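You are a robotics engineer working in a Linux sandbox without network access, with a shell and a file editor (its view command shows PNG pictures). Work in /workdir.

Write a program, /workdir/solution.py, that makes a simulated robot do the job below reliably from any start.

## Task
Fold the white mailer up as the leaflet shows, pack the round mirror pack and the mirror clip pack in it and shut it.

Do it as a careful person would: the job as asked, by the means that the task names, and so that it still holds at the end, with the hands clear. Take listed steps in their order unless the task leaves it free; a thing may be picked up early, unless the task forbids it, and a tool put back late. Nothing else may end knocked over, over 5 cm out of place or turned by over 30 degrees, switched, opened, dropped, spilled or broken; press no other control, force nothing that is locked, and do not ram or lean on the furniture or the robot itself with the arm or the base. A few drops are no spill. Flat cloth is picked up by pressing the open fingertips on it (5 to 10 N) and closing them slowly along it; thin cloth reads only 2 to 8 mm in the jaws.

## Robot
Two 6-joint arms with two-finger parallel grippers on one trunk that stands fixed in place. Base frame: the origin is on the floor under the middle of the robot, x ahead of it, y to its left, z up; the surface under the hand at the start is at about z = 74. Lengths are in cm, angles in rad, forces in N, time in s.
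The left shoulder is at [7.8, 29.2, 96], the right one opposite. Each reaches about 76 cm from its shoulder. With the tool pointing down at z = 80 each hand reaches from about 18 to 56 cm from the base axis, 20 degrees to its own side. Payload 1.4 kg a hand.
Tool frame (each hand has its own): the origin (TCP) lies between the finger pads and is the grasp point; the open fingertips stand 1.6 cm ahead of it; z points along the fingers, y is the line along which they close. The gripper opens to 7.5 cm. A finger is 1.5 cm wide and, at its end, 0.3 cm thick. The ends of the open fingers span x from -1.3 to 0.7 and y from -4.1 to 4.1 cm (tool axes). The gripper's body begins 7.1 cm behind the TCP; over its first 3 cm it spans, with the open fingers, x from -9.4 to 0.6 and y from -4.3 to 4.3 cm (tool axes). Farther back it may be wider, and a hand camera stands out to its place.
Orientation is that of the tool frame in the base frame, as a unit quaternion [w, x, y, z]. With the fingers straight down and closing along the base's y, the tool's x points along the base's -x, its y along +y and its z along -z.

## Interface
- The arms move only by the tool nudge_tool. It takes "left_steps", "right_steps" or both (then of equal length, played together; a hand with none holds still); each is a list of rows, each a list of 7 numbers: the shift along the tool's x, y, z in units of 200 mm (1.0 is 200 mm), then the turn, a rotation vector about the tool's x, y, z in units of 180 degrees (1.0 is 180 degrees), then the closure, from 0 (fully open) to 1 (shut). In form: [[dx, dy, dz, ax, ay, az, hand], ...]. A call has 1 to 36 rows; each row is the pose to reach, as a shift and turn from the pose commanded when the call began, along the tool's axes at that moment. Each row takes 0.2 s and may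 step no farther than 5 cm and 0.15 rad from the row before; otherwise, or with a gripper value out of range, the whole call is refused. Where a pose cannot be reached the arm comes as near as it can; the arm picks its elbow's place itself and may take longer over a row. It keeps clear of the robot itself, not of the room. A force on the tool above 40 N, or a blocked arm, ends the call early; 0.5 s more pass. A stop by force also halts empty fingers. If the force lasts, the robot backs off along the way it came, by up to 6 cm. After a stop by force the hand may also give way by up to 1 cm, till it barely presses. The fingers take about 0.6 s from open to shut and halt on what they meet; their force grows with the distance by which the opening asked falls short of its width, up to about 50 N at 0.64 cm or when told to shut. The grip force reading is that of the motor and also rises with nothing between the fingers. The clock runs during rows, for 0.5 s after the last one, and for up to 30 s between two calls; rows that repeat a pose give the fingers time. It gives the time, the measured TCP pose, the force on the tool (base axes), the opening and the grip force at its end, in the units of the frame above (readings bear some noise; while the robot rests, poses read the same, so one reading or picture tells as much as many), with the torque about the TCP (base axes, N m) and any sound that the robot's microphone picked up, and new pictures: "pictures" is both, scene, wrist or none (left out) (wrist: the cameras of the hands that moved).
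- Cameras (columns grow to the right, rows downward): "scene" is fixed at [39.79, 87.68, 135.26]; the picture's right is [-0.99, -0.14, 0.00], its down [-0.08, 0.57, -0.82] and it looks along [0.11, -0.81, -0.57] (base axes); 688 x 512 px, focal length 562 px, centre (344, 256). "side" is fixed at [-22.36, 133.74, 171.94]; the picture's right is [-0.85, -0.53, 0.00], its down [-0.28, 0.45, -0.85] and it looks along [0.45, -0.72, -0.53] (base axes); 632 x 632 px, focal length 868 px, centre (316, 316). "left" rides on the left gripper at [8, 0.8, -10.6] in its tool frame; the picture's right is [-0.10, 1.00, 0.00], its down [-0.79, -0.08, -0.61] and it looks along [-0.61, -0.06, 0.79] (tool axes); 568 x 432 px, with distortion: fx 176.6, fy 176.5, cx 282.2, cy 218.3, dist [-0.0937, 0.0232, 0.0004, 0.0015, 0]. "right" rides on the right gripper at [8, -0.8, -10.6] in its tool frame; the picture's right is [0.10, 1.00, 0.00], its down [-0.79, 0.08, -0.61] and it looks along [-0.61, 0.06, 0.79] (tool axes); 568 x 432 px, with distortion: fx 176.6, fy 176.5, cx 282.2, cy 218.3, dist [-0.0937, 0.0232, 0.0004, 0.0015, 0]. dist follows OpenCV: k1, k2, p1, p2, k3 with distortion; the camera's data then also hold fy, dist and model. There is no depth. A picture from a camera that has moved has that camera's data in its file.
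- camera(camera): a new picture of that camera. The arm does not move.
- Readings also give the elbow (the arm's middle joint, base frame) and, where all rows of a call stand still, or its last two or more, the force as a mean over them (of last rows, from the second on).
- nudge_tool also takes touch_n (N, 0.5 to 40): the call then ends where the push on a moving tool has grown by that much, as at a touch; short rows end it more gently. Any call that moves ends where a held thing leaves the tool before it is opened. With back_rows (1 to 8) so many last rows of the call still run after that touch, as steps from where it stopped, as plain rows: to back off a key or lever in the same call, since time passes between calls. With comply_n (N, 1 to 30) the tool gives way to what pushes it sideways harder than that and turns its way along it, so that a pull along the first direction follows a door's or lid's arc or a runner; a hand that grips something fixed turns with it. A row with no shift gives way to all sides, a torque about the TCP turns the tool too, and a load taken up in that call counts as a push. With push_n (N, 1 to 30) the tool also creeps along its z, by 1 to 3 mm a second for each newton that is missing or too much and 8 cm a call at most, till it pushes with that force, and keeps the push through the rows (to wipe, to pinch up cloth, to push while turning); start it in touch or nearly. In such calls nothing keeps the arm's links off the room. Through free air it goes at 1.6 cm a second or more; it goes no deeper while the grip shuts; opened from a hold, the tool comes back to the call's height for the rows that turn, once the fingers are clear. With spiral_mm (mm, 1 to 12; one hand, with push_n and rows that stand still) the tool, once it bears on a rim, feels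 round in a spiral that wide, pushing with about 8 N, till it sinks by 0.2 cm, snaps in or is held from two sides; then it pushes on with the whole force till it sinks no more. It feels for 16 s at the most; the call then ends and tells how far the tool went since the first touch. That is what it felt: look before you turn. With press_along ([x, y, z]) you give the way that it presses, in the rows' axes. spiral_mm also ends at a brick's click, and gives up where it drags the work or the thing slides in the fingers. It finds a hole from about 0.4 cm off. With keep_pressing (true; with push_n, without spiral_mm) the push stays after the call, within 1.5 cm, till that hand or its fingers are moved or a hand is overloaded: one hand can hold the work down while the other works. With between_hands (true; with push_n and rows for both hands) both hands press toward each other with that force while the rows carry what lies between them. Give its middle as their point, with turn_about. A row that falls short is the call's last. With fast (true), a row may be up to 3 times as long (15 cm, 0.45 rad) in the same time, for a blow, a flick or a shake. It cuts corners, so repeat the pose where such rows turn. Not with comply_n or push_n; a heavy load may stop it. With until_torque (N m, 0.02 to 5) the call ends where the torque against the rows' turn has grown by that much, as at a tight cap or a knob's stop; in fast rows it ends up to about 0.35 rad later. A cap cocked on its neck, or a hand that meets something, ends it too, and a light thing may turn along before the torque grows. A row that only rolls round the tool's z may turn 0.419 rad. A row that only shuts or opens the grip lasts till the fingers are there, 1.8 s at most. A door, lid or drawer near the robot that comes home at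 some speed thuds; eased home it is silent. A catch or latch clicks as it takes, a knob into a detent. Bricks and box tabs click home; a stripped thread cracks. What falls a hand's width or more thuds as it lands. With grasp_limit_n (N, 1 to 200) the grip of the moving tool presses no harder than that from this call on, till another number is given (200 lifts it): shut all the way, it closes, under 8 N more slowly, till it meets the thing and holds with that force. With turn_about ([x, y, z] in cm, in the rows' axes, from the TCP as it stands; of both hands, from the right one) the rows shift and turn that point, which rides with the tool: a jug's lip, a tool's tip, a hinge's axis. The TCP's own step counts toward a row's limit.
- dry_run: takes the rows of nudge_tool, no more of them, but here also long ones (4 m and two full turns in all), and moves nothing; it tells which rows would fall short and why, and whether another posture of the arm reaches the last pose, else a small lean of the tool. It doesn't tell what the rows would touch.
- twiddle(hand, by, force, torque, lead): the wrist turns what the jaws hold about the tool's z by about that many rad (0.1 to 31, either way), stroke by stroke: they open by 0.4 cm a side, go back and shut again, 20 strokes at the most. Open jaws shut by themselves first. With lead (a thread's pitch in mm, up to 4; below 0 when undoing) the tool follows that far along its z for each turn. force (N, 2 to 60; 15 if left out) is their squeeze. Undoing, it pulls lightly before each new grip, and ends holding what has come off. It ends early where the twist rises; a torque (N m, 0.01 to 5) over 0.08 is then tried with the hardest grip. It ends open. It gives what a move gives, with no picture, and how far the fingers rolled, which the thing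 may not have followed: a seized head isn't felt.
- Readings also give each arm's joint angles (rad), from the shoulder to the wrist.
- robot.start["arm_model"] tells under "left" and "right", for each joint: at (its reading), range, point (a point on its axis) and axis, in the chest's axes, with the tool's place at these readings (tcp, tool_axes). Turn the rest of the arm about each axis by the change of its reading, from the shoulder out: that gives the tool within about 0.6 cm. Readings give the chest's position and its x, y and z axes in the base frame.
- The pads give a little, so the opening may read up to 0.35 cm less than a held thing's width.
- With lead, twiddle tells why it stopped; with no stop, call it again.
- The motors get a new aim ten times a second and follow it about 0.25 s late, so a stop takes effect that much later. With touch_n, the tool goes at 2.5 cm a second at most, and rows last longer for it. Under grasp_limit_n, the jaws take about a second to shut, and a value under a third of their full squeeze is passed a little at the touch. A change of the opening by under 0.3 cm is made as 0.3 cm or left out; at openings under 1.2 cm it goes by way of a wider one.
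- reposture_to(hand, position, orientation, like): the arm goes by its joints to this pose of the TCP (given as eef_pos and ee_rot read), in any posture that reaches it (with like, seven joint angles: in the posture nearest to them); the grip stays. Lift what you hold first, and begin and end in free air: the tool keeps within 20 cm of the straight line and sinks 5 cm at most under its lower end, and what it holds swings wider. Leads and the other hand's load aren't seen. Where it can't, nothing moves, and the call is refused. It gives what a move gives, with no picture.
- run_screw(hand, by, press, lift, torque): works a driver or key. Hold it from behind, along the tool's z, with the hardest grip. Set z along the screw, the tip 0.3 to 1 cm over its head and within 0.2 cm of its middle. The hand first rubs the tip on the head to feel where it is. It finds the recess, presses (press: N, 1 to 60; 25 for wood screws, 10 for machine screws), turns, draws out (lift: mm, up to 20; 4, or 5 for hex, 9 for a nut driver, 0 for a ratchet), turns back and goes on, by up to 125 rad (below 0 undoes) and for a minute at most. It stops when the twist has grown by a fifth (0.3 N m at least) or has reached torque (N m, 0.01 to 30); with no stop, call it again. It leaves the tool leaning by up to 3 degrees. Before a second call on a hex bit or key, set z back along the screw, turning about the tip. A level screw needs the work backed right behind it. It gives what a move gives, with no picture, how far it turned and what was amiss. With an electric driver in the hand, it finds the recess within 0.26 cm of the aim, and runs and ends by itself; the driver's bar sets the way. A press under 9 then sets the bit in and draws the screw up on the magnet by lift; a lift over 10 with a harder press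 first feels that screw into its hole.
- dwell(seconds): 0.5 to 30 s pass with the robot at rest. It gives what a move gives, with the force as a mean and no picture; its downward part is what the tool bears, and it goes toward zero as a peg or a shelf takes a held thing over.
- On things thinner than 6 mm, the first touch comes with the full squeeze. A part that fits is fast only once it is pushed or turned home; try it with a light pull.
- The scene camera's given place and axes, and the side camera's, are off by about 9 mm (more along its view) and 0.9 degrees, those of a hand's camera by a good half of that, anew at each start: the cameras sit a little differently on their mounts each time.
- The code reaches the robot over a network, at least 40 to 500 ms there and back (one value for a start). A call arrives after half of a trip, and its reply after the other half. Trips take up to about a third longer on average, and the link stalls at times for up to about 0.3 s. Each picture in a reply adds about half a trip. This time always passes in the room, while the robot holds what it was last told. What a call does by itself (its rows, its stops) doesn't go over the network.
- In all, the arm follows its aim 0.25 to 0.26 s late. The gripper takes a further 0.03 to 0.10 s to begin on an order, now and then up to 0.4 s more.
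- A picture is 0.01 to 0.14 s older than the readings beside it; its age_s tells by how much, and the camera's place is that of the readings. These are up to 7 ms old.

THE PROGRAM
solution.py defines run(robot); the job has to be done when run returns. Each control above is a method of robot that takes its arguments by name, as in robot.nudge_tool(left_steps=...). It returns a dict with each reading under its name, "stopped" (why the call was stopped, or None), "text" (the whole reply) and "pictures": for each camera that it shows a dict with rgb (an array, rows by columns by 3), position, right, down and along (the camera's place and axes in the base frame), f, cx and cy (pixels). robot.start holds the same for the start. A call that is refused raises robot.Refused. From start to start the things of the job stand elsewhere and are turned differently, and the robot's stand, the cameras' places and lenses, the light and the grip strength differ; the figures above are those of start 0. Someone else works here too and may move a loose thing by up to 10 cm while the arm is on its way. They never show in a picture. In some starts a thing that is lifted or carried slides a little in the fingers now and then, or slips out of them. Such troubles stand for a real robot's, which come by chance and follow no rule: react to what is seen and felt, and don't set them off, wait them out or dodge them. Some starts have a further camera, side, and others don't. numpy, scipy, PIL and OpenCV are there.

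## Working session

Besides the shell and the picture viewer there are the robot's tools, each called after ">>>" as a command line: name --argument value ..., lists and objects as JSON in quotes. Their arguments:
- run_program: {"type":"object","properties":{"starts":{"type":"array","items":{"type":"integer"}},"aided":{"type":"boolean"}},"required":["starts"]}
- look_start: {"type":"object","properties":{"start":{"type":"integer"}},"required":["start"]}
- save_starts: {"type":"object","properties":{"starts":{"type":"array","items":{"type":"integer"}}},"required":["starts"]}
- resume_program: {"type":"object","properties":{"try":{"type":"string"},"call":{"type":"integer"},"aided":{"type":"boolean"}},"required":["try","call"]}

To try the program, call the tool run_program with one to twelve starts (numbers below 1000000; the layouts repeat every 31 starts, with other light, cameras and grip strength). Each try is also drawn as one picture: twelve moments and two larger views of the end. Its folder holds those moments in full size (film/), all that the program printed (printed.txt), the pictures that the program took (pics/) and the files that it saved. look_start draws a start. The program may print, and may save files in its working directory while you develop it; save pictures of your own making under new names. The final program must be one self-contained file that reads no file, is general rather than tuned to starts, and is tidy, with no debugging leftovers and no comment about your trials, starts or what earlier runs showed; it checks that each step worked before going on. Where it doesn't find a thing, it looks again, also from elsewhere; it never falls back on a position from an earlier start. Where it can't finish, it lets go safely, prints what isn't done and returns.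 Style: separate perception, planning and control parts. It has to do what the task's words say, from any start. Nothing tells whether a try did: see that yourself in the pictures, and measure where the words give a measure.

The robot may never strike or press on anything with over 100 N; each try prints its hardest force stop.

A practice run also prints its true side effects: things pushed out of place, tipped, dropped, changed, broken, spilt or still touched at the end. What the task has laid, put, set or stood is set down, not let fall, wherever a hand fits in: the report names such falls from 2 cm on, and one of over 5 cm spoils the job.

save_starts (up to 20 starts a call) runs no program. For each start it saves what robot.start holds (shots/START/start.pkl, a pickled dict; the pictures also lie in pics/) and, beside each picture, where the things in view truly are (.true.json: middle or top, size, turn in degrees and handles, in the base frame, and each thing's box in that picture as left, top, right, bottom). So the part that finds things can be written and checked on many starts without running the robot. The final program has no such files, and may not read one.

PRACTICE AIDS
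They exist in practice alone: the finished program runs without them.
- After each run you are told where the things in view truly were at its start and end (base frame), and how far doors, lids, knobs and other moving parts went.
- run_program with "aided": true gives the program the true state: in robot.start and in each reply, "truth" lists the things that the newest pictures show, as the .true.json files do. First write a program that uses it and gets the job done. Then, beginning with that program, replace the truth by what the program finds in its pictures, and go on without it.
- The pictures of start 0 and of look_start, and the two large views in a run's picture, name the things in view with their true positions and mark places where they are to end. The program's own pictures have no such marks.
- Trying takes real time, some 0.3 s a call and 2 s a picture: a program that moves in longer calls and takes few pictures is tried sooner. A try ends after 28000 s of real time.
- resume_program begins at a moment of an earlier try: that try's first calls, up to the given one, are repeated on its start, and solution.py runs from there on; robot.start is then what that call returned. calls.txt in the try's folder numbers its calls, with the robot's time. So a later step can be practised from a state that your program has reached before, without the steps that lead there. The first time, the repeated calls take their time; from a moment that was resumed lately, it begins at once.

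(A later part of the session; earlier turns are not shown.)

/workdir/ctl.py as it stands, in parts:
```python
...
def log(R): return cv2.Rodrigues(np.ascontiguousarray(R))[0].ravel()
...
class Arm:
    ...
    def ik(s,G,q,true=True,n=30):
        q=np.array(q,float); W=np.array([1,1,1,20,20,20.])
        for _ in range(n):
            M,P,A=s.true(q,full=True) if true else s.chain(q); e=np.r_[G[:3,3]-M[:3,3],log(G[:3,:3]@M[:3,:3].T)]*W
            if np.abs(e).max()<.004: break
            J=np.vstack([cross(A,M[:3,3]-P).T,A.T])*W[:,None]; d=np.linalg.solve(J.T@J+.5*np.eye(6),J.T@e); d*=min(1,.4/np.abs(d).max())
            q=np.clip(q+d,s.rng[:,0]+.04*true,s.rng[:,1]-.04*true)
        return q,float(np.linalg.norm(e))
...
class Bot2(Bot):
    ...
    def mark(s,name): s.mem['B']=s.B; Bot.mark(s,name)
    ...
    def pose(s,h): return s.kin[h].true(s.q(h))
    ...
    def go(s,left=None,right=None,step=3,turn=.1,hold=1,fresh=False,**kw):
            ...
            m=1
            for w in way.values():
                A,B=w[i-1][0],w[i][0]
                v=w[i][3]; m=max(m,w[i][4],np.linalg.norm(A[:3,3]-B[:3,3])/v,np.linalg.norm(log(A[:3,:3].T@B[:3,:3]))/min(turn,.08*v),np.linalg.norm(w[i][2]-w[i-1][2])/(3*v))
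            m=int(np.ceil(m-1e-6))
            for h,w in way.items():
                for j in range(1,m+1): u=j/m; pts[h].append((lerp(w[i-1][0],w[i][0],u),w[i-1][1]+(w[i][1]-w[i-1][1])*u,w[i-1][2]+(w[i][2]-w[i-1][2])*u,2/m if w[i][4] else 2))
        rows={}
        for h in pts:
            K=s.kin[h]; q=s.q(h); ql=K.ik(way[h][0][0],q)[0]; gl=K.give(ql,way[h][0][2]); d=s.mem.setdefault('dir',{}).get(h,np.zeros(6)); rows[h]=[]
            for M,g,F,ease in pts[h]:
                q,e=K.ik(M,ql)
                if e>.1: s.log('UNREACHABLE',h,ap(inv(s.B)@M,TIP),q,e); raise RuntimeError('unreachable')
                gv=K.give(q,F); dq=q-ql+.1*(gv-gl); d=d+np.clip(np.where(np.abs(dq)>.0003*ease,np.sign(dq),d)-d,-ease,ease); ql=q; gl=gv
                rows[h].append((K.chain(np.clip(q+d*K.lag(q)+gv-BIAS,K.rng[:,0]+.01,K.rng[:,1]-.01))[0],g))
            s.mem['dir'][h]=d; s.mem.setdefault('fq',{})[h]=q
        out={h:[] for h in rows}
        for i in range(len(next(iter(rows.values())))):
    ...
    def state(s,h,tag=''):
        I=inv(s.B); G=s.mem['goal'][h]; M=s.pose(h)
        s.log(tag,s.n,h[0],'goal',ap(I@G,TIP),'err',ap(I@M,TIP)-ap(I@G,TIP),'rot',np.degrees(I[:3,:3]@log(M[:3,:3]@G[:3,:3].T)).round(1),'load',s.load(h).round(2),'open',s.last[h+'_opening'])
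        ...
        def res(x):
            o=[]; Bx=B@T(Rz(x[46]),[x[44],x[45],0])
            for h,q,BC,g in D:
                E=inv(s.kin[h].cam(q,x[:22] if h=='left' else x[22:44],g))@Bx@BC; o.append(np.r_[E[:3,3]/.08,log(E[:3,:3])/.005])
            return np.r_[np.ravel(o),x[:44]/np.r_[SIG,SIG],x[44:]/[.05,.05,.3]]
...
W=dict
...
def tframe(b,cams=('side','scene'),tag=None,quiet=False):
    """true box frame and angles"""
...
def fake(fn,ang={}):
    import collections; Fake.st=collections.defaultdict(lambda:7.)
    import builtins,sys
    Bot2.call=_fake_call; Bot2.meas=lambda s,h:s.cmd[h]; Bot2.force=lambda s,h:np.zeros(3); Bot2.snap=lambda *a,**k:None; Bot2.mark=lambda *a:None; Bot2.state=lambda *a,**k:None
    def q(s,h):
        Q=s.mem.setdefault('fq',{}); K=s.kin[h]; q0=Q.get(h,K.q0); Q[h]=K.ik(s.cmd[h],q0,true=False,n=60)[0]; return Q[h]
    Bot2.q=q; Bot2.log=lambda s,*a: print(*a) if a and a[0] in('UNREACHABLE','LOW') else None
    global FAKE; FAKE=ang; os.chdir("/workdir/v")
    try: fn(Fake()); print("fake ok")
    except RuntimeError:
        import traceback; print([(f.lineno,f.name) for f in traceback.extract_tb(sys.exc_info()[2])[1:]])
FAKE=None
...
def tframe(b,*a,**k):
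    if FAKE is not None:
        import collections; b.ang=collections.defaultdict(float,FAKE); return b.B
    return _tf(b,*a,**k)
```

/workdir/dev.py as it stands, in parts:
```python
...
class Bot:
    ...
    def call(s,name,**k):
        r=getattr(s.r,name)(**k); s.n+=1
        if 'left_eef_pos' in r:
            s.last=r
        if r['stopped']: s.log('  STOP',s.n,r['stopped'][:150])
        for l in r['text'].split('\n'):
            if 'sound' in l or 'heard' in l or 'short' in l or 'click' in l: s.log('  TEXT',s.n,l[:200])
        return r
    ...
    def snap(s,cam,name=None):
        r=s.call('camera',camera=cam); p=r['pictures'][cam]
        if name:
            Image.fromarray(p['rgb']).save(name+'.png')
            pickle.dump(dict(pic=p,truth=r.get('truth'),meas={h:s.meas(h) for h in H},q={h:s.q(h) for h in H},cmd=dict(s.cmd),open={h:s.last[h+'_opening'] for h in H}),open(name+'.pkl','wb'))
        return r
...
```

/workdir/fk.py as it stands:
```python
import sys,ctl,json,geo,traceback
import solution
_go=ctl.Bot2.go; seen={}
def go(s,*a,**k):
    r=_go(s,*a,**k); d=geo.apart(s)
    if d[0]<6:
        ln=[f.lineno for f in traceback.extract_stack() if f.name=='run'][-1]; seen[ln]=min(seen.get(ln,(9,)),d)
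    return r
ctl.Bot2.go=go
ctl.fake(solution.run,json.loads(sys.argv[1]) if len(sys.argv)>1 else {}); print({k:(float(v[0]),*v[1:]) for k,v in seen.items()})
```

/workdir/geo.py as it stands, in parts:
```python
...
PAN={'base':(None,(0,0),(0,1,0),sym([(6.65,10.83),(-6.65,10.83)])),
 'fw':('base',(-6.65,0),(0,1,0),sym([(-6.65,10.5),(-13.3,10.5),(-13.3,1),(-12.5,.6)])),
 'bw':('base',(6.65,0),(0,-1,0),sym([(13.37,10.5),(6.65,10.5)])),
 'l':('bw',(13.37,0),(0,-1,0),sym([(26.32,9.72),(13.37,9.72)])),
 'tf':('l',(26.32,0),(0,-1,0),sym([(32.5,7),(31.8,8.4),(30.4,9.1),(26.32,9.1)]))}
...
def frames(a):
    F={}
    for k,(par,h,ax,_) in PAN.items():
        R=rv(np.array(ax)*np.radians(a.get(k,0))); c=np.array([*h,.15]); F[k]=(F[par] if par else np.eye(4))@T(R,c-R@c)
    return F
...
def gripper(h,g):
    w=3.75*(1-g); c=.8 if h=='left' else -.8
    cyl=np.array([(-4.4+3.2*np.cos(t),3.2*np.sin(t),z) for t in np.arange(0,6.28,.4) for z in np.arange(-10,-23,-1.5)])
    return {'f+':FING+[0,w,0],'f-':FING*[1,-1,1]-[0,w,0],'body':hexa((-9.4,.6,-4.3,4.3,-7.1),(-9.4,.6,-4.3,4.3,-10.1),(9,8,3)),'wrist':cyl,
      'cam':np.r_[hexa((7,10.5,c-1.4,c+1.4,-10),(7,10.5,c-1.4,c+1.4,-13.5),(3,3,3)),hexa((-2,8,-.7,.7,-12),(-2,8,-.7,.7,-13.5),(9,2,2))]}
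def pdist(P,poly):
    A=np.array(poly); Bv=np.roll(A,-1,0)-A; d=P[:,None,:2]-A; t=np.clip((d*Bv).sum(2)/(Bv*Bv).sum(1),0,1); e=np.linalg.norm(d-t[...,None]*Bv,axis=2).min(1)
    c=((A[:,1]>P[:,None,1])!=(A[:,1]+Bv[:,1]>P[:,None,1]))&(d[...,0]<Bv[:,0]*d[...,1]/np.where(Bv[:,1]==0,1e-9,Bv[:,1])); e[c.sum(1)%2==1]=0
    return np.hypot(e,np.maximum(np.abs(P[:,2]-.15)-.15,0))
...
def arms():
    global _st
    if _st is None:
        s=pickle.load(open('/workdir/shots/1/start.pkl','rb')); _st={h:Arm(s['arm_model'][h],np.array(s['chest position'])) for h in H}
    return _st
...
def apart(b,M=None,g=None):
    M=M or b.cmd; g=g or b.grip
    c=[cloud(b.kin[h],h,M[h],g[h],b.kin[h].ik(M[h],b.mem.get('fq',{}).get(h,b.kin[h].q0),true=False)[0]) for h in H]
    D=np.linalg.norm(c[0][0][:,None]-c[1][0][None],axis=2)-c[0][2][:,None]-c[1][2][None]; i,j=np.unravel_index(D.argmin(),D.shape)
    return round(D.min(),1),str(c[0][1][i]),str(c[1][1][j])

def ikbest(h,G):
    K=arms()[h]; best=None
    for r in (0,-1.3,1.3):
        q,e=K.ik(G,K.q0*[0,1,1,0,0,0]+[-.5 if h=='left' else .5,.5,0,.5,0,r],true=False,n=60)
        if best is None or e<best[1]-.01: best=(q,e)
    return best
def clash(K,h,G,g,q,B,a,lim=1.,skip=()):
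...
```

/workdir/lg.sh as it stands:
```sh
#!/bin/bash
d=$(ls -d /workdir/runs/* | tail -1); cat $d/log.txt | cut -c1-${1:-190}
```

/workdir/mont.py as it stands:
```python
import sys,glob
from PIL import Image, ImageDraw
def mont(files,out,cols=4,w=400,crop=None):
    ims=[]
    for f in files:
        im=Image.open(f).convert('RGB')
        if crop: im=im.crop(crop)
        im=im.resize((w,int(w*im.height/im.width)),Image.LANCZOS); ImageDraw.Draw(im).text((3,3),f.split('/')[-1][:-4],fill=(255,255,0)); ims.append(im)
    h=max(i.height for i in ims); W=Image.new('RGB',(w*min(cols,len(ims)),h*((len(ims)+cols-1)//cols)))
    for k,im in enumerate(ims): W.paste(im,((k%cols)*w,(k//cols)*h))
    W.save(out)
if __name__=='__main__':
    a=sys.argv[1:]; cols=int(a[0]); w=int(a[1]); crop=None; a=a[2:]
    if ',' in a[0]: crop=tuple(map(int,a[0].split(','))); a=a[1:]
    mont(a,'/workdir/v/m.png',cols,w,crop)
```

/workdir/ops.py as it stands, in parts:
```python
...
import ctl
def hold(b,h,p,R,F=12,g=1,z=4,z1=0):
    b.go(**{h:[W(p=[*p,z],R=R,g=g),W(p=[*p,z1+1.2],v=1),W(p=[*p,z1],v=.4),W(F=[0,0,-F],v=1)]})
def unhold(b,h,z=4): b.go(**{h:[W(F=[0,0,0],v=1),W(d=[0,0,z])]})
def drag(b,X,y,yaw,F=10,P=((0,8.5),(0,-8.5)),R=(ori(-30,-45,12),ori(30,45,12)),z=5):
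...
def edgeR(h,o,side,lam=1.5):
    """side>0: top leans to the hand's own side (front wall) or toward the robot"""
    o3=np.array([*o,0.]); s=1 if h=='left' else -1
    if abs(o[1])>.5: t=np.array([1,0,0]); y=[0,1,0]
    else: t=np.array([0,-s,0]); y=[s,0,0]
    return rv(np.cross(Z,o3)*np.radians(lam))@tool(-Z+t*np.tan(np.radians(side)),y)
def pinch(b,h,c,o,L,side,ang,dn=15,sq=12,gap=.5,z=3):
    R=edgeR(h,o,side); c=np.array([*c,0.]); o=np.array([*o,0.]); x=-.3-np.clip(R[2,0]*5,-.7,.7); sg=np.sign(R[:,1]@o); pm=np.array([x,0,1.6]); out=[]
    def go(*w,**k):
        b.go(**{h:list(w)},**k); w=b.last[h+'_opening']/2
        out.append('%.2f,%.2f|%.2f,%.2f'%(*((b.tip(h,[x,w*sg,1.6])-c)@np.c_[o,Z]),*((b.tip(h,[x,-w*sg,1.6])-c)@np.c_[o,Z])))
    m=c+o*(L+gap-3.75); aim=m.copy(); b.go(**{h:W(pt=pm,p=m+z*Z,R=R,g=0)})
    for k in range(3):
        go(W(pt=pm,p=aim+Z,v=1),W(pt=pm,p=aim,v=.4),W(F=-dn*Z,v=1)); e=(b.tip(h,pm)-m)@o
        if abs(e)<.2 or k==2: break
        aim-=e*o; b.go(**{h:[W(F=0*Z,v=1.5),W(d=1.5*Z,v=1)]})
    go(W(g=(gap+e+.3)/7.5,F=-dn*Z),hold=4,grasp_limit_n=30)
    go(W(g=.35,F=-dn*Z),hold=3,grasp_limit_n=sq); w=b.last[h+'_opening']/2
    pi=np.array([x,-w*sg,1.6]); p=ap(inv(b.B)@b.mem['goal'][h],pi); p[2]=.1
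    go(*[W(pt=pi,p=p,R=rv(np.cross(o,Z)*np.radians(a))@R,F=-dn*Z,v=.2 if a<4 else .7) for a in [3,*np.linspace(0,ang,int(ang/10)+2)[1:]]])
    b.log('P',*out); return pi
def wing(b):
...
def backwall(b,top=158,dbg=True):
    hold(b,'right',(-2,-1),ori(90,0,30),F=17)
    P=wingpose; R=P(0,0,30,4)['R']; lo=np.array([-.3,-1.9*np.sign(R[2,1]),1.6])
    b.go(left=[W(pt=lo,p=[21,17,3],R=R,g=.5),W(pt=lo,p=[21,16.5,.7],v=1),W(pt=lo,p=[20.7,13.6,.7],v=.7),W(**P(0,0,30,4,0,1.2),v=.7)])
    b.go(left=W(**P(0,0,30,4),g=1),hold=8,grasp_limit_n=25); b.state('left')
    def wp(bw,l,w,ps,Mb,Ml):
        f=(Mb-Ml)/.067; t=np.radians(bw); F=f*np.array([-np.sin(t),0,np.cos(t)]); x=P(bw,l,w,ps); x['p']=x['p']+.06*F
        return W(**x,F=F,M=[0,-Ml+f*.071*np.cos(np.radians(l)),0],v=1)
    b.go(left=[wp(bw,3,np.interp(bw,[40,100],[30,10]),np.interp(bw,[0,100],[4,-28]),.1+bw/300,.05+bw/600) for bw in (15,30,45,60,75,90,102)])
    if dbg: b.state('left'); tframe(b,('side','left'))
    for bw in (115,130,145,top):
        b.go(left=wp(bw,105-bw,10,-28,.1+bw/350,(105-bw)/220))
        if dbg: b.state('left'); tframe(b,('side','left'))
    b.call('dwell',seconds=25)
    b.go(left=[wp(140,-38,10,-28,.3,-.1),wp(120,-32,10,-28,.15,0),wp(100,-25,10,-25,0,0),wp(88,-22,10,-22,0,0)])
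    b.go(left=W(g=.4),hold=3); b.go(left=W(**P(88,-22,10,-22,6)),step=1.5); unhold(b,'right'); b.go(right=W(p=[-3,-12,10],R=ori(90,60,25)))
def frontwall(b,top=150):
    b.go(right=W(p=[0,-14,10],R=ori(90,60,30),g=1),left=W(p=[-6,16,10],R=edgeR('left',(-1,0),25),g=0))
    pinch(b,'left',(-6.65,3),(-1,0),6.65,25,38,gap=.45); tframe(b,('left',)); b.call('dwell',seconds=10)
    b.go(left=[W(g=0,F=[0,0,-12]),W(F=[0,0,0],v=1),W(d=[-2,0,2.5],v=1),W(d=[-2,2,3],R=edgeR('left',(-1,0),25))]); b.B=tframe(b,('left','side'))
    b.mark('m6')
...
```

```bash
cd /workdir && python3 - <<'E'
s=open('ops.py').read()
s=s.replace("for bw in (115,130,145,top):","for bw in (115,128,top):").replace("[wp(140,-38,10,-28,.3,-.1),wp(120,-32,10,-28,.15,0),wp(100,-25,10,-25,0,0),wp(88,-22,10,-22,0,0)]","[wp(120,-24,10,-28,.2,0),wp(100,-18,10,-25,0,0),wp(86,-15,10,-22,0,0)]").replace("P(88,-22,10,-22,6)","P(86,-15,10,-22,6)")
i=s.index('def frontwall(b')
s=s[:i]+'''def frontwall(b):
    b.go(right=W(p=[0,-14,10],R=ori(90,70,25),g=1),left=W(p=[-6,16,10],R=edgeR('left',(-1,0),20),g=0))
    pinch(b,'left',(-6.65,4),(-1,0),6.65,20,36,gap=.45,sq=16); b.call('dwell',seconds=10); tframe(b,('left',))
    b.go(left=[W(g=0,F=[0,0,-12]),W(F=[0,0,0],v=1),W(d=[-1.5,0,2.5],v=1),W(d=[-2,2,3],R=edgeR('left',(-1,0),25))]); b.B=tframe(b,('left','side'))
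def sweep(b,t0,top,y=3.5):
    first=top<110; Fh=17
    hold(b,'right',(-.5,-7) if first else (2,-7.8),ori(90,85,25),F=Fh)
    def wp(t,h=None,out=0,v=1,k=1):
        lam,g,f,c=[np.interp(t,[10,45,65,85,105,125,145],x) for x in ([22,22,20,15,10,5,5],[0,0,.2,.35,.35,.35,.35],[3,4,5.5,6.5,7.5,8,9],[3,2,2,4,4,2,0])]
        f*=k*min(1,(t-t0)/15); c*=k; h=1.1 if h is None else h
        u=np.array([-np.cos(np.radians(t)),0,np.sin(np.radians(t))]); n=np.array([u[2],0,-u[0]]); F=f*n-c*u
        a=np.radians(max(t,90-lam)); p=np.array([-6.65-out,y,.15])+6.65*u-.15*n-h*np.array([-np.cos(a),0,np.sin(a)])
        return W(pt=[.3,-3.75*(1-g),1.6],p=p+.06*F,R=edgeR('left',(-1,0),33,lam),g=g,F=F,v=v)
    def both(w): b.go(left=w,right=[W(F=[-.6*x['F'][0],0,-Fh]) for x in w])
    b.go(left=[wp(t0,-2,1.2,3,0),wp(t0,1,.8,.7,0)]); b.state('left')
    both([wp(t0,v=.4),wp(t0+4,v=.3)]+[wp(t,v=.6 if t<40 else 1) for t in np.linspace(t0+15,top,6)]); b.state('left'); tframe(b,('side','left'))
    b.call('dwell',seconds=3 if first else 25)
    both([wp(top*u,k=k) for u,k in ((.88,.5),(.74,.1),(.6,0),(.48,0))]); b.go(left=W(d=[-1,1,4])); unhold(b,'right',9); b.B=tframe(b,('side','left'))
'''
open('ops.py','w').write(s)
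E
cat > solution.py <<'E'
import sys; sys.path.insert(0,'/workdir')
from ops import *
@guard
def run(robot):
    b=Bot2(robot,'/workdir/runs/026_start1/m3.pkl'); b.dry=False
    unhold(b,'right'); backwall(b,138,False); b.B=tframe(b); b.mark('m4')
    b.go(left=[W(d=[-6,3,0]),W(p=[-3,18,12],R=ori(-90,-60,25),g=1)])
    drag(b,40,0,0,P=((-2,8.5),(-2,-8.5)),R=(ori(-90,-60,25),ori(90,60,25))); b.B=tframe(b); b.mark('m5')
    if ctl.FAKE is not None: b.B=T(Rz(0),[40,0,74])
    frontwall(b); b.mark('m6')
    sweep(b,b.ang['fw'],90); sweep(b,b.ang['fw'] if ctl.FAKE is None else 45,142); b.mark('m7'); b.snap('side','s7')
E
python3 fk.py '{"fw":12}'
```

```text
fake ok
{6: (1.9, 'f-', 'link'), 10: (5.6, 'link', 'body'), 11: (4.5, 'f+', 'body')}
```

```bash
cd /workdir && sed -i "s/hold(b,'right',(-2,-1),ori(90,0,30),F=17)/hold(b,'right',(-2,-3),ori(90,10,30),F=16)/" ops.py && python3 fk.py '{"fw":12}'
```

```text
fake ok
{6: (5.9, 'f-', 'link'), 10: (5.6, 'link', 'body'), 11: (4.5, 'f+', 'body')}
```

>>> resume_program --try "026_start1" --call 146 --aided true

```text
start 1: the program ran to its end; ended at 297 s after 51 calls; force stops 1, the hardest at 40 N; side effects: mailer is still touched; picture: runs/037_start1/film.png
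truly, at the start (base frame, cm): white mailer middle [41.9, 0.4, 74.1], turned -102.0 degrees; round mirror pack middle [47.3, 37.3, 75.0], turned 138.0 degrees; white mailer inside top [42.3, 0.3, 74.3], turned -102.0 degrees; mirror clip pack middle [47.7, -33.3, 75.0], turned -54.0 degrees; white mailer right front ear middle [29.4, -10.8, 74.1], turned to -0.0 degrees (shut 90.0, open 0.0); white mailer left front ear middle [35.0, 15.6, 74.1], turned to -0.0 degrees (shut 90.0, open 0.0); white mailer right outer wall middle [38.9, -13.5, 74.1], turned to 0.0 degrees (shut 90.0, open 0.0); white mailer right wall top middle [38.1, -17.1, 74.1], turned to 0.0 degrees (shut 90.0, open 0.0); white mailer left wall top middle [45.6, 17.9, 74.1], turned to 0.0 degrees (shut 90.0, open 0.0); white mailer left outer wall middle [44.8, 14.3, 74.1], turned to 0.0 degrees (shut 90.0, open 0.0); white mailer right inner wall middle [37.4, -20.7, 74.1], turned to 0.0 degrees (shut 90.0, open 0.0); white mailer left inner wall middle [46.3, 21.4, 74.1], turned to 0.0 degrees (shut 90.0, open 0.0); white mailer front wall middle [32.1, 2.4, 74.1], turned to 0.0 degrees (shut 90.0, open 0.0); white mailer right back ear middle [48.7, -14.9, 74.1], turned to 0.0 degrees (shut 90.0, open 0.0); white mailer left back ear middle [54.3, 11.5, 74.1], turned to 0.0 degrees (shut 90.0, open 0.0); white mailer back wall middle [51.7, -1.7, 74.1], turned to -0.0 degrees (shut 90.0, open 0.0)
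truly, at the end (base frame, cm): white mailer middle [39.7, 1.3, 74.1], turned -87.0 degrees; round mirror pack middle [47.3, 37.3, 75.0], turned 138.0 degrees; white mailer inside top [40.1, 1.3, 74.3], turned -87.0 degrees; mirror clip pack middle [47.7, -33.3, 75.0], turned -54.0 degrees; white mailer front wall middle [29.7, 0.8, 74.2], turned to 0.0 degrees (shut 90.0, open 0.0); white mailer right outer wall middle [40.3, -12.9, 74.2], turned to 0.0 degrees (shut 90.0, open 0.0); white mailer right back ear middle [48.2, -11.8, 77.1], turned to -0.9 degrees (shut 90.0, open 0.0); white mailer right wall top middle [40.5, -16.6, 74.2], turned to 0.0 degrees (shut 90.0, open 0.0); white mailer left front ear middle [29.2, 14.3, 74.2], turned to 0.1 degrees (shut 90.0, open 0.0); white mailer back wall middle [47.5, 1.7, 77.3], turned to 68.7 degrees (shut 90.0, open 0.0); white mailer right inner wall middle [40.7, -20.2, 74.2], turned to -0.0 degrees (shut 90.0, open 0.0); white mailer right front ear middle [30.5, -12.7, 74.2], turned to 0.0 degrees (shut 90.0, open 0.0); white mailer right lid wing middle [53.5, -10.3, 85.6], turned to 0.1 degrees (shut 90.0, open 0.0); white mailer left outer wall middle [39.0, 15.5, 74.2], turned to 0.0 degrees (shut 90.0, open 0.0); white mailer lid middle [52.8, 1.9, 85.5], turned to -17.3 degrees (shut 90.0, open 0.0); white mailer left wall top middle [38.8, 19.2, 74.2], turned to 0.0 degrees (shut 90.0, open 0.0)
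truly, parts that move: white mailer right front ear turns from 90 (shut) to 0 (open) degrees: -0 at the start, -0 to -0 on the way, 0 at the end; white mailer left front ear turns from 90 (shut) to 0 (open) degrees: -0 at the start, -0 to 0.1 on the way, 0.1 at the end; white mailer right outer wall turns from 90 (shut) to 0 (open) degrees: 0 at the start, 0 to 0.1 on the way, 0 at the end; white mailer right wall top turns from 90 (shut) to 0 (open) degrees: 0 at the start, 0 to 0 on the way, 0 at the end; white mailer left wall top turns from 90 (shut) to 0 (open) degrees: 0 at the start, 0 to 0 on the way, 0 at the end; white mailer left outer wall turns from 90 (shut) to 0 (open) degrees: 0 at the start, 0 to 0 on the way, 0 at the end; white mailer right inner wall turns from 90 (shut) to 0 (open) degrees: 0 at the start, 0 to 0 on the way, -0 at the end; white mailer left inner wall turns from 90 (shut) to 0 (open) degrees: 0 at the start, 0 to 0 on the way, 0 at the end
stopped [11, 86, 106]
```

```bash
cd /workdir && ./lg.sh 200
```

```text
 150 l goal [20.5  11.69  1.29] err [0.13 0.03 0.02] rot [-0.  -0.4 -0.1] load [-0.19 -0.38 -0.33 -0.03 -0.05  0.17] open 0.24
T 162 [35.   5.3] 5.9 bw=77 llw=15 l=-15
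MARK m4 call 162
 drag [ 5.33 -5.59] [ 3.55 -5.51]
 drag [ 0.36 -0.97] [0.01 0.13]
 drag [ 0.4  -0.88] [ 0.23 -0.35]
 drag [ 0.14 -0.58] [-0.13  0.33]
T 171 [39.5  1.3] 2.7 bw=69
MARK m5 call 171
P 7.64,-0.06|0.15,0.09 7.06,0.15|-0.43,0.16 6.89,0.17|0.03,0.11 6.08,0.17|1.11,0.13 4.35,2.93|0.37,0.19
T 181 [39.6  1.3] 2.6 bw=69
T 184 [39.7  1.3] 2.6 bw=69 l=-17
MARK m6 call 184
 186 l goal [-10.37   3.     0.78] err [-0.87  0.05  0.91] rot [-0.6  2.2 -0.5] load [  8.01 -11.83 -24.47  -0.45  -1.08   0.34] open 7.49
 187 l goal [-4.11  3.    6.36] err [3.41 0.68 0.87] rot [ 0.9 -7.1  3.3] load [ 0.52  0.08  0.    0.05  0.18 -0.06] open 5.11
T 189 [39.7  1.3] 2.6 bw=69 l=-17
T 195 [39.7  1.3] 2.6 bw=69 l=-17
  STOP 197 stopped in row 9 (left hand): the force on the tool passed its limit at 40 N (the readings are from after the stop); the commanded pose is now the mea
MARK end call 197
```

```bash
cd /workdir && python3 - <<'E'
s=open('ctl.py').read()
s=s.replace("        rows={}\n        for h in pts:","        rows={}; s.pts=pts\n        for h in pts:")
open('ctl.py','w').write(s)
s=open('ops.py').read()
s=s.replace("def hold(b,h","def A(b=None,*pose,**k):\n    if ctl.FAKE is not None:\n        ctl.FAKE.update(k)\n        if pose: b.B=T(Rz(pose[2]),[pose[0],pose[1],74])\ndef hold(b,h",1)
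open('ops.py','w').write(s)
E
cat > fk.py <<'E'
import sys,ctl,json,geo,traceback,numpy as np
import solution
_go=ctl.Bot2.go; seen={}; hit={}; mar={}
LIM=float(sys.argv[1]) if len(sys.argv)>1 else 1.
def go(s,*a,**k):
    q0={h:s.mem.get('fq',{}).get(h,s.kin[h].q0) for h in ctl.H}; r=_go(s,*a,**k); d=geo.apart(s); st=traceback.extract_stack()
    ln='%d/%d'%([f.lineno for f in st if f.name=='run' and 'solution' in f.filename][-1],st[-2].lineno)
    if d[0]<4: seen[ln]=min(seen.get(ln,(9,)),d)
    for h,P in s.pts.items():
        q=q0[h]; K=s.kin[h]
        for M,g,F,_ in P[::-2][::-1]:
            q=K.ik(M,q)[0]; m=np.degrees(np.minimum(q-K.rng[:,0],K.rng[:,1]-q))
            if m.min()<8: mar[ln+h[0]]=(round(m.min()),int(m.argmin()))
            for n,v in geo.clash(K,h,M,g,q,s.B,ctl.FAKE,LIM).items():
                if n[:2] in('f+','f-') and n[3:] in ctl.FAKE.get('ok',''.split()): continue
                o=hit.setdefault(ln+h[0],{}); o[n]=min(o.get(n,9),v)
    return r
ctl.Bot2.go=go
ctl.fake(solution.run,{}); print('apart',{k:(float(v[0]),*v[1:]) for k,v in seen.items()},'margin',mar)
for k,o in hit.items(): print(k,' '.join(f'{n}={v:.1f}' for n,v in sorted(o.items(),key=lambda x:x[1])[:6]))
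E
cat > solution.py <<'E'
import sys; sys.path.insert(0,'/workdir')
from ops import *
@guard
def run(robot):
    b=Bot2(robot,'/workdir/runs/037_start1/m4.pkl'); b.dry=False; A(bw=77,l=-15,llw=15)
    b.go(left=[W(d=[-6,3,0]),W(p=[-3,18,12],R=ori(-90,-60,25),g=1)])
    drag(b,35,5,0,P=((-2,8.5),(-2,-8.5)),R=(ori(-90,-60,25),ori(90,60,25))); b.B=tframe(b); b.mark('m5')
    A(b,40,0,0); frontwall(b); b.mark('m6')
E
python3 fk.py 2
```

```text
UNREACHABLE left [-13.25  14.46   0.  ] [ 0.73 -0.03  3.01 -0.3   1.45 -0.83] 0.7972517209719122
[(10, 'run'), (7, 'run'), (34, 'drag'), (6, 'go'), (86, 'go')]
apart {} margin {}
```

```bash
cd /workdir && sed -i 's/    Bot2.q=q; Bot2.log/    Bot2.pose=lambda s,h:s.mem["goal"][h]; Bot2.q=q; Bot2.log/' ctl.py && python3 fk.py 2
```

```text
fake ok
apart {} margin {}
```

```bash
cd /workdir && python3 - <<'E'
s=open('ops.py').read()
s=s.replace("""    go(W(g=.35,F=-dn*Z),hold=3,grasp_limit_n=sq); w=b.last[h+'_opening']/2
""","""    go(W(g=.35,F=-dn*Z),hold=3,grasp_limit_n=sq); w=b.last[h+'_opening']/2
    if 2*w<L-1 and ctl.FAKE is None:
        b.log('P miss',*out); b.go(**{h:[W(F=0*Z,v=1.5),W(d=2*Z,v=1)]}); return pinch(b,h,c[:2],o[:2],L,side,ang,dn,sq,gap+.35,z)
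""")
s=s.replace("36,gap=.45,sq=16","36,gap=.8,sq=16")
open('ops.py','w').write(s)
E
cat > solution.py <<'E'
import sys; sys.path.insert(0,'/workdir')
from ops import *
@guard
def run(robot):
    b=Bot2(robot,'/workdir/runs/026_start1/m3.pkl'); b.dry=False
    unhold(b,'right'); backwall(b,140,True); b.B=tframe(b); b.mark('m4'); b.snap('side','s4'); A(bw=77,l=-15,llw=15)
    b.go(left=W(d=[-6,3,0])); tframe(b); b.go(left=W(p=[-3,18,12],R=ori(-90,-60,25),g=1)); tframe(b)
    drag(b,40,0,0,P=((-2,8.5),(-2,-8.5)),R=(ori(-90,-60,25),ori(90,60,25))); b.B=tframe(b); b.mark('m5')
    A(b,40,0,0,ok=['fw']); frontwall(b); b.mark('m6'); A(fw=12)
    sweep(b,b.ang['fw'],90); A(fw=45); sweep(b,b.ang['fw'],142); b.mark('m7'); b.snap('side','s7')
E
python3 fk.py
```

```text
fake ok
apart {} margin {}
```

>>> resume_program --try "026_start1" --call 146 --aided true

```text
start 1: the program ran to its end; ended at 340 s after 75 calls; force stops 0; side effects: none; picture: runs/038_start1/film.png
truly, at the start (base frame, cm): white mailer middle [41.9, 0.4, 74.1], turned -102.0 degrees; round mirror pack middle [47.3, 37.3, 75.0], turned 138.0 degrees; white mailer inside top [42.3, 0.3, 74.3], turned -102.0 degrees; mirror clip pack middle [47.7, -33.3, 75.0], turned -54.0 degrees; white mailer right front ear middle [29.4, -10.8, 74.1], turned to -0.0 degrees (shut 90.0, open 0.0); white mailer left front ear middle [35.0, 15.6, 74.1], turned to -0.0 degrees (shut 90.0, open 0.0); white mailer right outer wall middle [38.9, -13.5, 74.1], turned to 0.0 degrees (shut 90.0, open 0.0); white mailer right wall top middle [38.1, -17.1, 74.1], turned to 0.0 degrees (shut 90.0, open 0.0); white mailer left wall top middle [45.6, 17.9, 74.1], turned to 0.0 degrees (shut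 90.0, open 0.0); white mailer left outer wall middle [44.8, 14.3, 74.1], turned to 0.0 degrees (shut 90.0, open 0.0); white mailer right inner wall middle [37.4, -20.7, 74.1], turned to 0.0 degrees (shut 90.0, open 0.0); white mailer left inner wall middle [46.3, 21.4, 74.1], turned to 0.0 degrees (shut 90.0, open 0.0); white mailer front wall middle [32.1, 2.4, 74.1], turned to 0.0 degrees (shut 90.0, open 0.0); white mailer right back ear middle [48.7, -14.9, 74.1], turned to 0.0 degrees (shut 90.0, open 0.0); white mailer left back ear middle [54.3, 11.5, 74.1], turned to 0.0 degrees (shut 90.0, open 0.0); white mailer back wall middle [51.7, -1.7, 74.1], turned to -0.0 degrees (shut 90.0, open 0.0)
truly, at the end (base frame, cm): white mailer middle [42.3, 2.0, 74.1], turned -100.0 degrees; round mirror pack middle [47.3, 37.3, 75.0], turned 138.0 degrees; white mailer inside top [42.7, 2.0, 74.3], turned -100.0 degrees; mirror clip pack middle [47.7, -33.3, 75.0], turned -54.0 degrees; white mailer front wall middle [35.4, 3.3, 77.4], turned to 82.3 degrees (shut 90.0, open 0.0); white mailer right back ear middle [47.6, -12.6, 77.2], turned to -0.9 degrees (shut 90.0, open 0.0); white mailer right lid wing middle [53.0, -12.3, 85.7], turned to 0.1 degrees (shut 90.0, open 0.0); white mailer right outer wall middle [39.8, -11.9, 74.2], turned to 0.1 degrees (shut 90.0, open 0.0); white mailer right front ear middle [32.9, -10.0, 77.3], turned to -0.7 degrees (shut 90.0, open 0.0); white mailer back wall middle [50.0, 0.6, 77.3], turned to 69.6 degrees (shut 90.0, open 0.0); white mailer left front ear middle [37.7, 16.6, 77.3], turned to -0.7 degrees (shut 90.0, open 0.0); white mailer right wall top middle [39.2, -15.6, 74.2], turned to -0.0 degrees (shut 90.0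, open 0.0); white mailer lid middle [55.1, -0.3, 85.6], turned to -17.5 degrees (shut 90.0, open 0.0); white mailer right inner wall middle [38.5, -19.1, 74.2], turned to -0.0 degrees (shut 90.0, open 0.0); white mailer left outer wall middle [44.9, 16.0, 74.2], turned to 0.0 degrees (shut 90.0, open 0.0); white mailer left wall top middle [45.5, 19.6, 74.2], turned to -0.0 degrees (shut 90.0, open 0.0)
truly, parts that move: white mailer right front ear turns from 90 (shut) to 0 (open) degrees: -0 at the start, -6.9 to -0 on the way, -0.7 at the end; white mailer left front ear turns from 90 (shut) to 0 (open) degrees: -0 at the start, -6.9 to -0 on the way, -0.7 at the end; white mailer right outer wall turns from 90 (shut) to 0 (open) degrees: 0 at the start, 0 to 0.2 on the way, 0.1 at the end; white mailer right wall top turns from 90 (shut) to 0 (open) degrees: 0 at the start, 0 to 0 on the way, -0 at the end; white mailer left wall top turns from 90 (shut) to 0 (open) degrees: 0 at the start, 0 to 0 on the way, -0 at the end; white mailer left outer wall turns from 90 (shut) to 0 (open) degrees: 0 at the start, 0 to 0.5 on the way, 0 at the end; white mailer right inner wall turns from 90 (shut) to 0 (open) degrees: 0 at the start, 0 to 0 on the way, -0 at the end; white mailer left inner wall turns from 90 (shut) to 0 (open) degrees: 0 at the start, 0 to 0 on the way, 0 at the end
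```

```bash
cd /workdir && ./lg.sh 200
```

```text
 150 l goal [20.5  11.69  1.29] err [ 0.06 -0.02  0.01] rot [ 0.  -0.4 -0.3] load [ 0.12 -0.37 -0.43 -0.05 -0.03  0.2 ] open 0.24
 151 l goal [ 2.83 11.97 13.47] err [-0.84  0.17 -0.92] rot [0.3 2.4 0.2] load [-2.1  -2.01  1.59  0.32  0.15  0.18] open 0.24
T 153 [34.9  5.3] 5.6 bw=103 llw=8
 154 l goal [ 1.2  11.97 12.85] err [-1.05  0.08 -0.88] rot [0.2 3.2 0.3] load [-5.66 -1.04 -1.32  0.1   0.49  0.16] open 0.24
T 156 [34.9  5.3] 6.1 bw=114 llw=8 l=-10
 157 l goal [-0.12 11.97 11.92] err [-1.15  0.01 -0.75] rot [0.2 3.1 0.1] load [-5.26 -0.36 -4.73 -0.18  0.6   0.07] open 0.32
T 159 [34.9  5.3] 6.1 bw=126 llw=8 l=-20
 160 l goal [-1.11 11.97 10.8 ] err [-1.38 -0.05 -0.75] rot [0.1 4.  0.2] load [-4.6   0.15 -8.1  -0.43  0.52  0.05] open 0.32
T 162 [34.9  5.3] 6.1 bw=139 lbe=-7 llw=8 l=-33 rbe=-7
T 170 [35.   5.3] 6.2 bw=78 llw=15 l=-15
MARK m4 call 170
T 174 [35.   5.3] 6.1 llw=15
T 177 [35.   5.3] 6.1 llw=15
 drag [ 5.35 -5.65] [ 3.5  -5.56]
 drag [ 0.15 -0.76] [-0.03  0.23]
 drag [ 0.21 -0.63] [ 0.2  -0.27]
 drag [ 0.11 -0.59] [-0.05  0.23]
T 185 [39.3  1.6] 3.4 bw=70
MARK m5 call 185
P 7.99,-0.08|0.50,0.06 7.26,-0.05|-0.23,0.08 6.97,-0.04|0.18,0.07 6.97,-0.04|0.18,0.07 3.84,2.72|-0.21,0.15
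T 195 [39.6  1.6] 3.3 bw=70 fw=7
T 198 [39.6  1.6] 3.3 bw=70 fw=7 l=-18
MARK m6 call 198
 200 l goal [-10.34   3.     1.59] err [-0.47  0.24  0.22] rot [ 0.4  1.1 -0.3] load [  3.26  -4.98 -10.44  -0.29  -0.56   0.19] open 7.49
 201 l goal [-4.11  3.    6.36] err [3.3  0.72 0.79] rot [ 1.  -6.8  3.2] load [ 0.27 -0.12 -0.02  0.06  0.09  0.01] open 4.93
T 203 [41.   1.7] -3.8 bw=70 fw=10 l=-17
T 209 [41.   1.7] -3.8 bw=70 fw=10 l=-17
 211 l goal [-10.3    3.     1.93] err [-0.33  0.26 -0.09] rot [ 0.4  0.6 -0.2] load [ 1.38 -2.45 -3.27  0.07 -0.12  0.17] open 7.49
 212 l goal [0.34 3.   3.79] err [ 0.29  0.6  -0.11] rot [ 0.8 -0.1  1.1] load [ 4.35 -1.31 -6.94  0.15 -0.11 -0.02] open 4.9
T 214 [42.3  2. ] -10.1 bw=70 fw=137 lfe=-4 rfe=-4
T 220 [42.3  2. ] -10.3 bw=70 fw=82 l=-18
MARK m7 call 220
MARK end call 221
```

```bash
cd /workdir && python3 mont.py 4 380 150,60,600,480 runs/038_start1/s4.png runs/038_start1/film/0[2-7]*.png runs/038_start1/s7.png; ls runs/038_start1/film
```

```text
00_157s.png
01_168s.png
02_207s.png
03_218s.png
04_218s.png
05_223s.png
06_235s.png
07_251s.png
08_271s.png
09_287s.png
10_333s.png
11_340s.png
```

View /workdir/v/m.png

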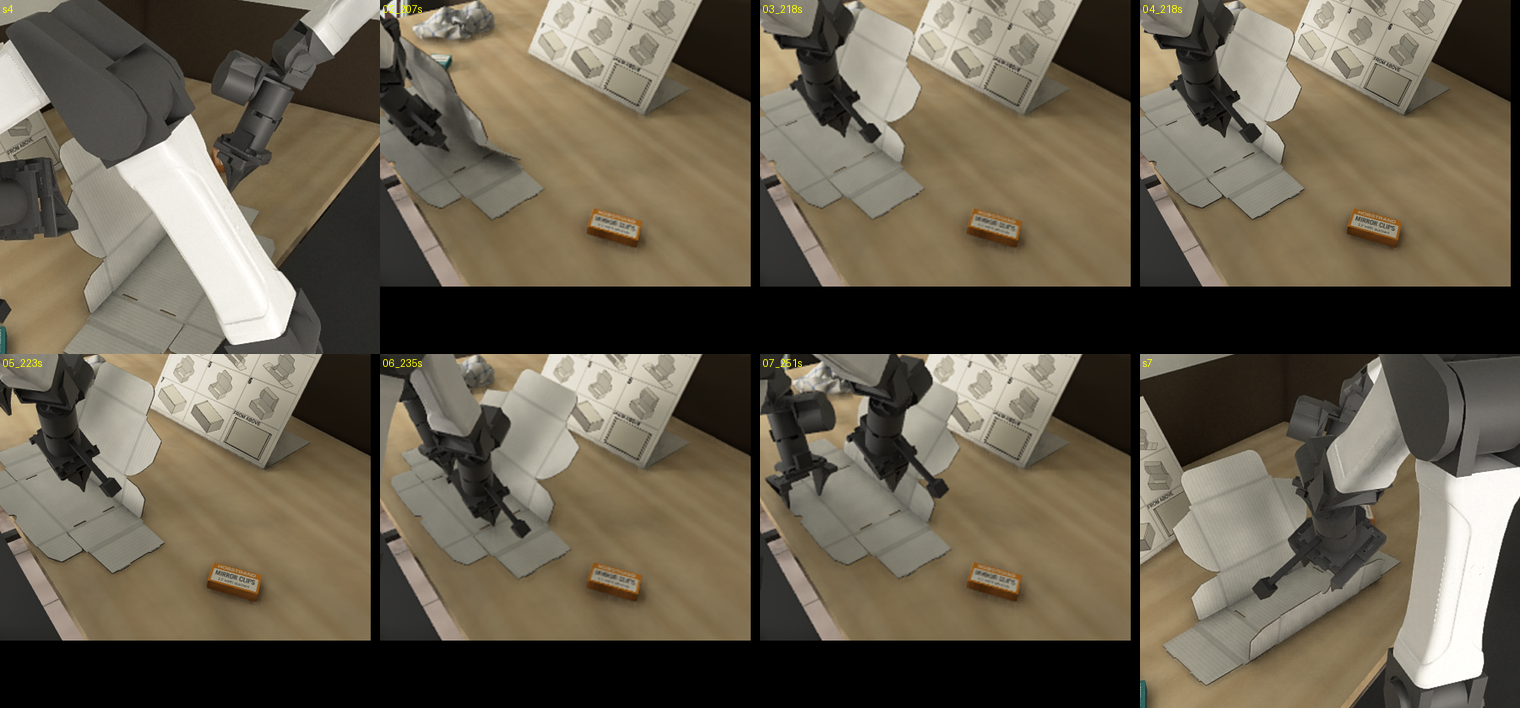

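```bash
cd /workdir && cat >> geo.py <<'E'
def touch(h,k,a,uv,R,g=1,parts=('f+','f-'),inner=False):
    """tip place at which the fingers just touch the outer (or inner) face of panel k"""
    F=frames(a)[k]; G=gripper(h,g); P=np.vstack([G[n] for n in parts]); p=ap(F,[*uv,0]); Q=ap(inv(F)@at(p,R),P)
    m=pdist(Q*[1,1,0]+[0,0,.15],PAN[k][3])<.05
    return p+F[:3,2]*((.3-Q[m,2].min()) if inner else -Q[m,2].max()) if m.any() else p
E
cat > t.py <<'E'
from geo import *
K=arms()['left']; X,Y=39,0; B=T(p=[X,Y,74])
def test(k,R0,R1,u,r,A):
    o={}; mm=99; q=None; sh=[]
    for t in (-5,30,60,90,120,140):
        a={**A,k:t}; R=ori(*(np.array(R0)+(np.array(R1)-R0)*max(t,0)/140)); uv=((6.65+u)*(1 if k=='lbe' else -1),10.5+r); p=touch('left',k,a,uv,R); G=B@at(p,R); sh.append(np.linalg.norm(p-ap(frames(a)[k],[*uv,0])))
        q,e=ikbest('left',G) if q is None else K.ik(G,q,true=False)
        if e>.1: return 'NO'
        mm=min(mm,np.degrees(np.minimum(q-K.rng[:,0],K.rng[:,1]-q)).min())
        for n,v in clash(K,'left',G,1,q,B,a,1.5).items():
            if not n.endswith(k) or n[0]!='f': o[n]=min(o.get(n,9),v)
    return 'm%d'%mm+' sh%.1f '%max(sh)+' '.join(f'{n}={v:.1f}' for n,v in sorted(o.items(),key=lambda x:x[1])[:4])
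A=dict(fw=80,bw=80,l=-16,llw=0)
for R0,R1 in (((-90,0,0),(-90,0,0)),((-45,0,0),(-90,0,0)),((-45,-90,10),(-90,-90,10)),((-70,-90,10),(-70,-90,10))):
    print('front',R0,R1,test('lfe',R0,R1,3.8,3.8,A))
A['lfe']=75
for R0,R1 in (((-90,-90,35),(-90,-90,15)),((-90,-60,35),(-90,-60,20)),((-90,-45,30),(-90,-45,20)),((-90,0,20),(-90,0,15)),((-90,-20,25),(-90,-45,15)),((-110,-60,30),(-90,-60,15)),((-90,-45,25),(-90,-45,25))):
    print('back',R0,R1,test('lbe',R0,R1,3.8,4,A))
E
python3 t.py
```

```text
front (-90, 0, 0) (-90, 0, 0) m43 sh2.9 f+:fw=0.6 f-:fw=1.4
front (-45, 0, 0) (-90, 0, 0) m43 sh3.0 f-:fw=1.1 f+:fw=1.3
front (-45, -90, 10) (-90, -90, 10) m46 sh2.8 
front (-70, -90, 10) (-70, -90, 10) m46 sh2.3 
back (-90, -90, 35) (-90, -90, 15) m41 sh1.3 body:llw=0.0 f+:llw=0.0 f-:llw=0.1 wrist:llw=1.2
back (-90, -60, 35) (-90, -60, 20) m48 sh2.2 f+:llw=0.0 body:llw=0.0 f-:llw=0.4
back (-90, -45, 30) (-90, -45, 20) m50 sh2.6 body:llw=0.0 f+:llw=0.0 f-:llw=0.0 body:l=1.0
back (-90, 0, 20) (-90, 0, 15) m53 sh3.6 f-:l=0.0 f+:l=0.0 f-:llw=0.0 f+:llw=0.0
back (-90, -20, 25) (-90, -45, 15) m52 sh3.0 body:llw=0.0 f-:llw=0.0 f+:llw=0.0 body:l=0.0
back (-110, -60, 30) (-90, -60, 15) m29 sh3.0 f+:llw=0.0 body:llw=0.1 f-:llw=0.4
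back (-90, -45, 25) (-90, -45, 25) m50 sh2.8 body:llw=0.0 f-:llw=0.0 f+:llw=0.0 body:l=0.2
```

```bash
cd /workdir && cat > t.py <<'E'
from geo import *
K=arms()['left']; X,Y=39,0; B=T(p=[X,Y,74]); res=[]
def test(k,R0,u,r,A,ts,back=0):
    o={}; mm=99; q=None
    for t in ts:
        a={**A,k:t}; R=ori(*R0); uv=((6.65+u),10.5+r); p=touch('left',k,a,uv,R)-back*frames(a)[k][:3,2]; G=B@at(p,R)
        q,e=ikbest('left',G) if q is None else K.ik(G,q,true=False)
        if e>.1: return -1,0,{}
        mm=min(mm,np.degrees(np.minimum(q-K.rng[:,0],K.rng[:,1]-q)).min())
        for n,v in clash(K,'left',G,1,q,B,a,3).items():
            if not n.endswith(k) or n[0]!='f': o[n]=min(o.get(n,9),v)
    return min(o.values(),default=3),mm,o
A=dict(fw=80,bw=80,l=-16,llw=0,lfe=75)
for yaw in (-130,-90,-60,-30,0,60):
  for az in (-110,-90,-60,-30,0):
    for tl in (20,35,50):
      for u,r in ((3.5,4.8),):
        c,m,o=test('lbe',(yaw,az,tl),u,r,A,(-3,),1)
        if m>10: res.append((round(c,1),round(m),yaw,az,tl,min(o,key=o.get) if o else ''))
for x in sorted(res)[::-1][:14]: print(x)
E
python3 t.py
```

```text
(np.float64(3.0), 48, 0, -60, 50, 'body:llw')
(3, 46, 60, -90, 35, '')
(3, 38, 0, -90, 50, '')
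(3, 22, 60, -110, 35, '')
(np.float64(2.6), 38, -30, -90, 50, 'body:llw')
(np.float64(2.2), 46, 60, -60, 50, 'body:table')
(np.float64(1.9), 49, 60, -60, 35, 'body:llw')
(np.float64(1.4), 42, 0, -90, 35, 'body:llw')
(np.float64(1.4), 29, 60, -110, 20, 'f-:llw')
(np.float64(1.3), 42, 60, -90, 20, 'f-:llw')
(np.float64(1.2), 51, -60, -60, 50, 'body:llw')
(np.float64(1.2), 43, 60, -30, 50, 'body:llw')
(np.float64(1.0), 38, 60, -90, 50, 'body:table')
(np.float64(1.0), 16, 0, -110, 35, 'body:llw')
```

```bash
cd /workdir && cat > t.py <<'E'
from geo import *
K=arms()['left']; X,Y=39,0; B=T(p=[X,Y,74])
def test(k,R0,R1,u,r0,r1,A):
    o={}; mm=99; q=None; sh=[]
    for t in (-5,20,45,70,90,120,140):
        w=max(t,0)/140; a={**A,k:t}; R=ori(*(np.array(R0)+(np.array(R1)-R0)*w)); uv=((6.65+u)*(1 if k=='lbe' else -1),10.5+r0+(r1-r0)*min(1,2*w)); p=touch('left',k,a,uv,R); G=B@at(p,R); sh.append(np.linalg.norm(p-ap(frames(a)[k],[*uv,0])))
        q,e=ikbest('left',G) if q is None else K.ik(G,q,true=False)
        if e>.1: return 'NO'
        mm=min(mm,np.degrees(np.minimum(q-K.rng[:,0],K.rng[:,1]-q)).min())
        for n,v in clash(K,'left',G,1,q,B,a,2).items():
            if not n.endswith(k) or n[0]!='f': o[n]=min(o.get(n,(9,)),(v,t))
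    return 'm%d'%mm+' sh'+str(np.round(sh,1))+' '+' '.join(f'{n}={v[0]:.1f}@{v[1]}' for n,v in sorted(o.items(),key=lambda x:x[1])[:4])
for A in (dict(fw=80,bw=80,l=-16,llw=0,lfe=75),dict(fw=80,bw=70,l=-16,llw=15,lfe=75)):
  for R0,R1 in (((70,-90,35),(70,-90,10)),((70,-90,35),(30,-90,15)),((80,-90,35),(80,-90,20)),((70,-85,35),(50,-60,20))):
    print('back',R0,R1,test('lbe',R0,R1,3.8,4.6,3.8,A))
A=dict(fw=80,bw=80,l=-16,llw=0,lbe=75)
for R0,R1 in (((70,-90,15),(70,-90,10)),((80,-90,15),(90,-120,15)),((-70,-90,10),(-70,-90,10)),((-90,-120,15),(-40,-90,15))):
    print('front',R0,R1,test('lfe',R0,R1,3.8,4.2,3.8,A))
E
python3 t.py
```

```text
back (70, -90, 35) (70, -90, 10) m26 sh[1.2 1.  0.8 0.7 0.8 0.7 0.5] body:llw=0.1@140 link:tf=1.0@140 f-:llw=1.0@140 f-:bw=1.3@140
back (70, -90, 35) (30, -90, 15) m45 sh[1.2 1.  0.8 0.8 0.7 0.3 0.9] body:llw=0.0@90 f-:llw=0.0@120 body:l=0.0@140 f+:llw=0.3@140
back (80, -90, 35) (80, -90, 20) m19 sh[1.1 0.9 0.8 0.7 0.7 0.7 0.6] body:llw=0.5@140 link:llw=1.5@140 f-:llw=1.8@140 f-:bw=1.8@140
back (70, -85, 35) (50, -60, 20) m44 sh[1.3 1.1 0.8 0.7 0.7 0.5 0.3] body:llw=0.0@140 f-:llw=1.0@140 f-:bw=1.1@140 f-:l=1.2@140
back (70, -90, 35) (70, -90, 10) m26 sh[1.7 1.2 0.8 0.7 0.8 0.7 0.5] body:llw=0.1@140 f-:llw=1.1@140 f-:bw=1.8@140
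back (70, -90, 35) (30, -90, 15) m43 sh[1.7 1.2 0.8 0.8 0.7 0.3 0.6] body:llw=0.0@120 f-:llw=0.3@120 body:l=0.6@140 f+:llw=0.6@140
back (80, -90, 35) (80, -90, 20) m19 sh[1.7 1.2 0.8 0.7 0.7 0.7 0.5] body:llw=0.6@140 f-:llw=1.9@140
back (70, -85, 35) (50, -60, 20) m44 sh[1.8 1.5 0.9 0.8 0.7 0.5 0.3] body:llw=0.1@140 f-:llw=1.5@140 f-:bw=1.6@140 f-:l=1.7@140
front (70, -90, 15) (70, -90, 10) m21 sh[1.6 1.  1.  0.8 0.8 0.8 0.8] 
front (80, -90, 15) (90, -120, 15) m4 sh[1.3 1.2 1.  0.8 0.7 0.8 0.7] 
front (-70, -90, 10) (-70, -90, 10) m46 sh[1.9 2.3 2.3 1.9 1.6 1.1 0.7] f-:fw=2.0@-5 f+:fw=2.0@-5
front (-90, -120, 15) (-40, -90, 15) m49 sh[1.7 2.1 2.3 1.6 1.4 0.6 0.4] f+:fw=1.9@-5 f-:fw=1.9@140
```

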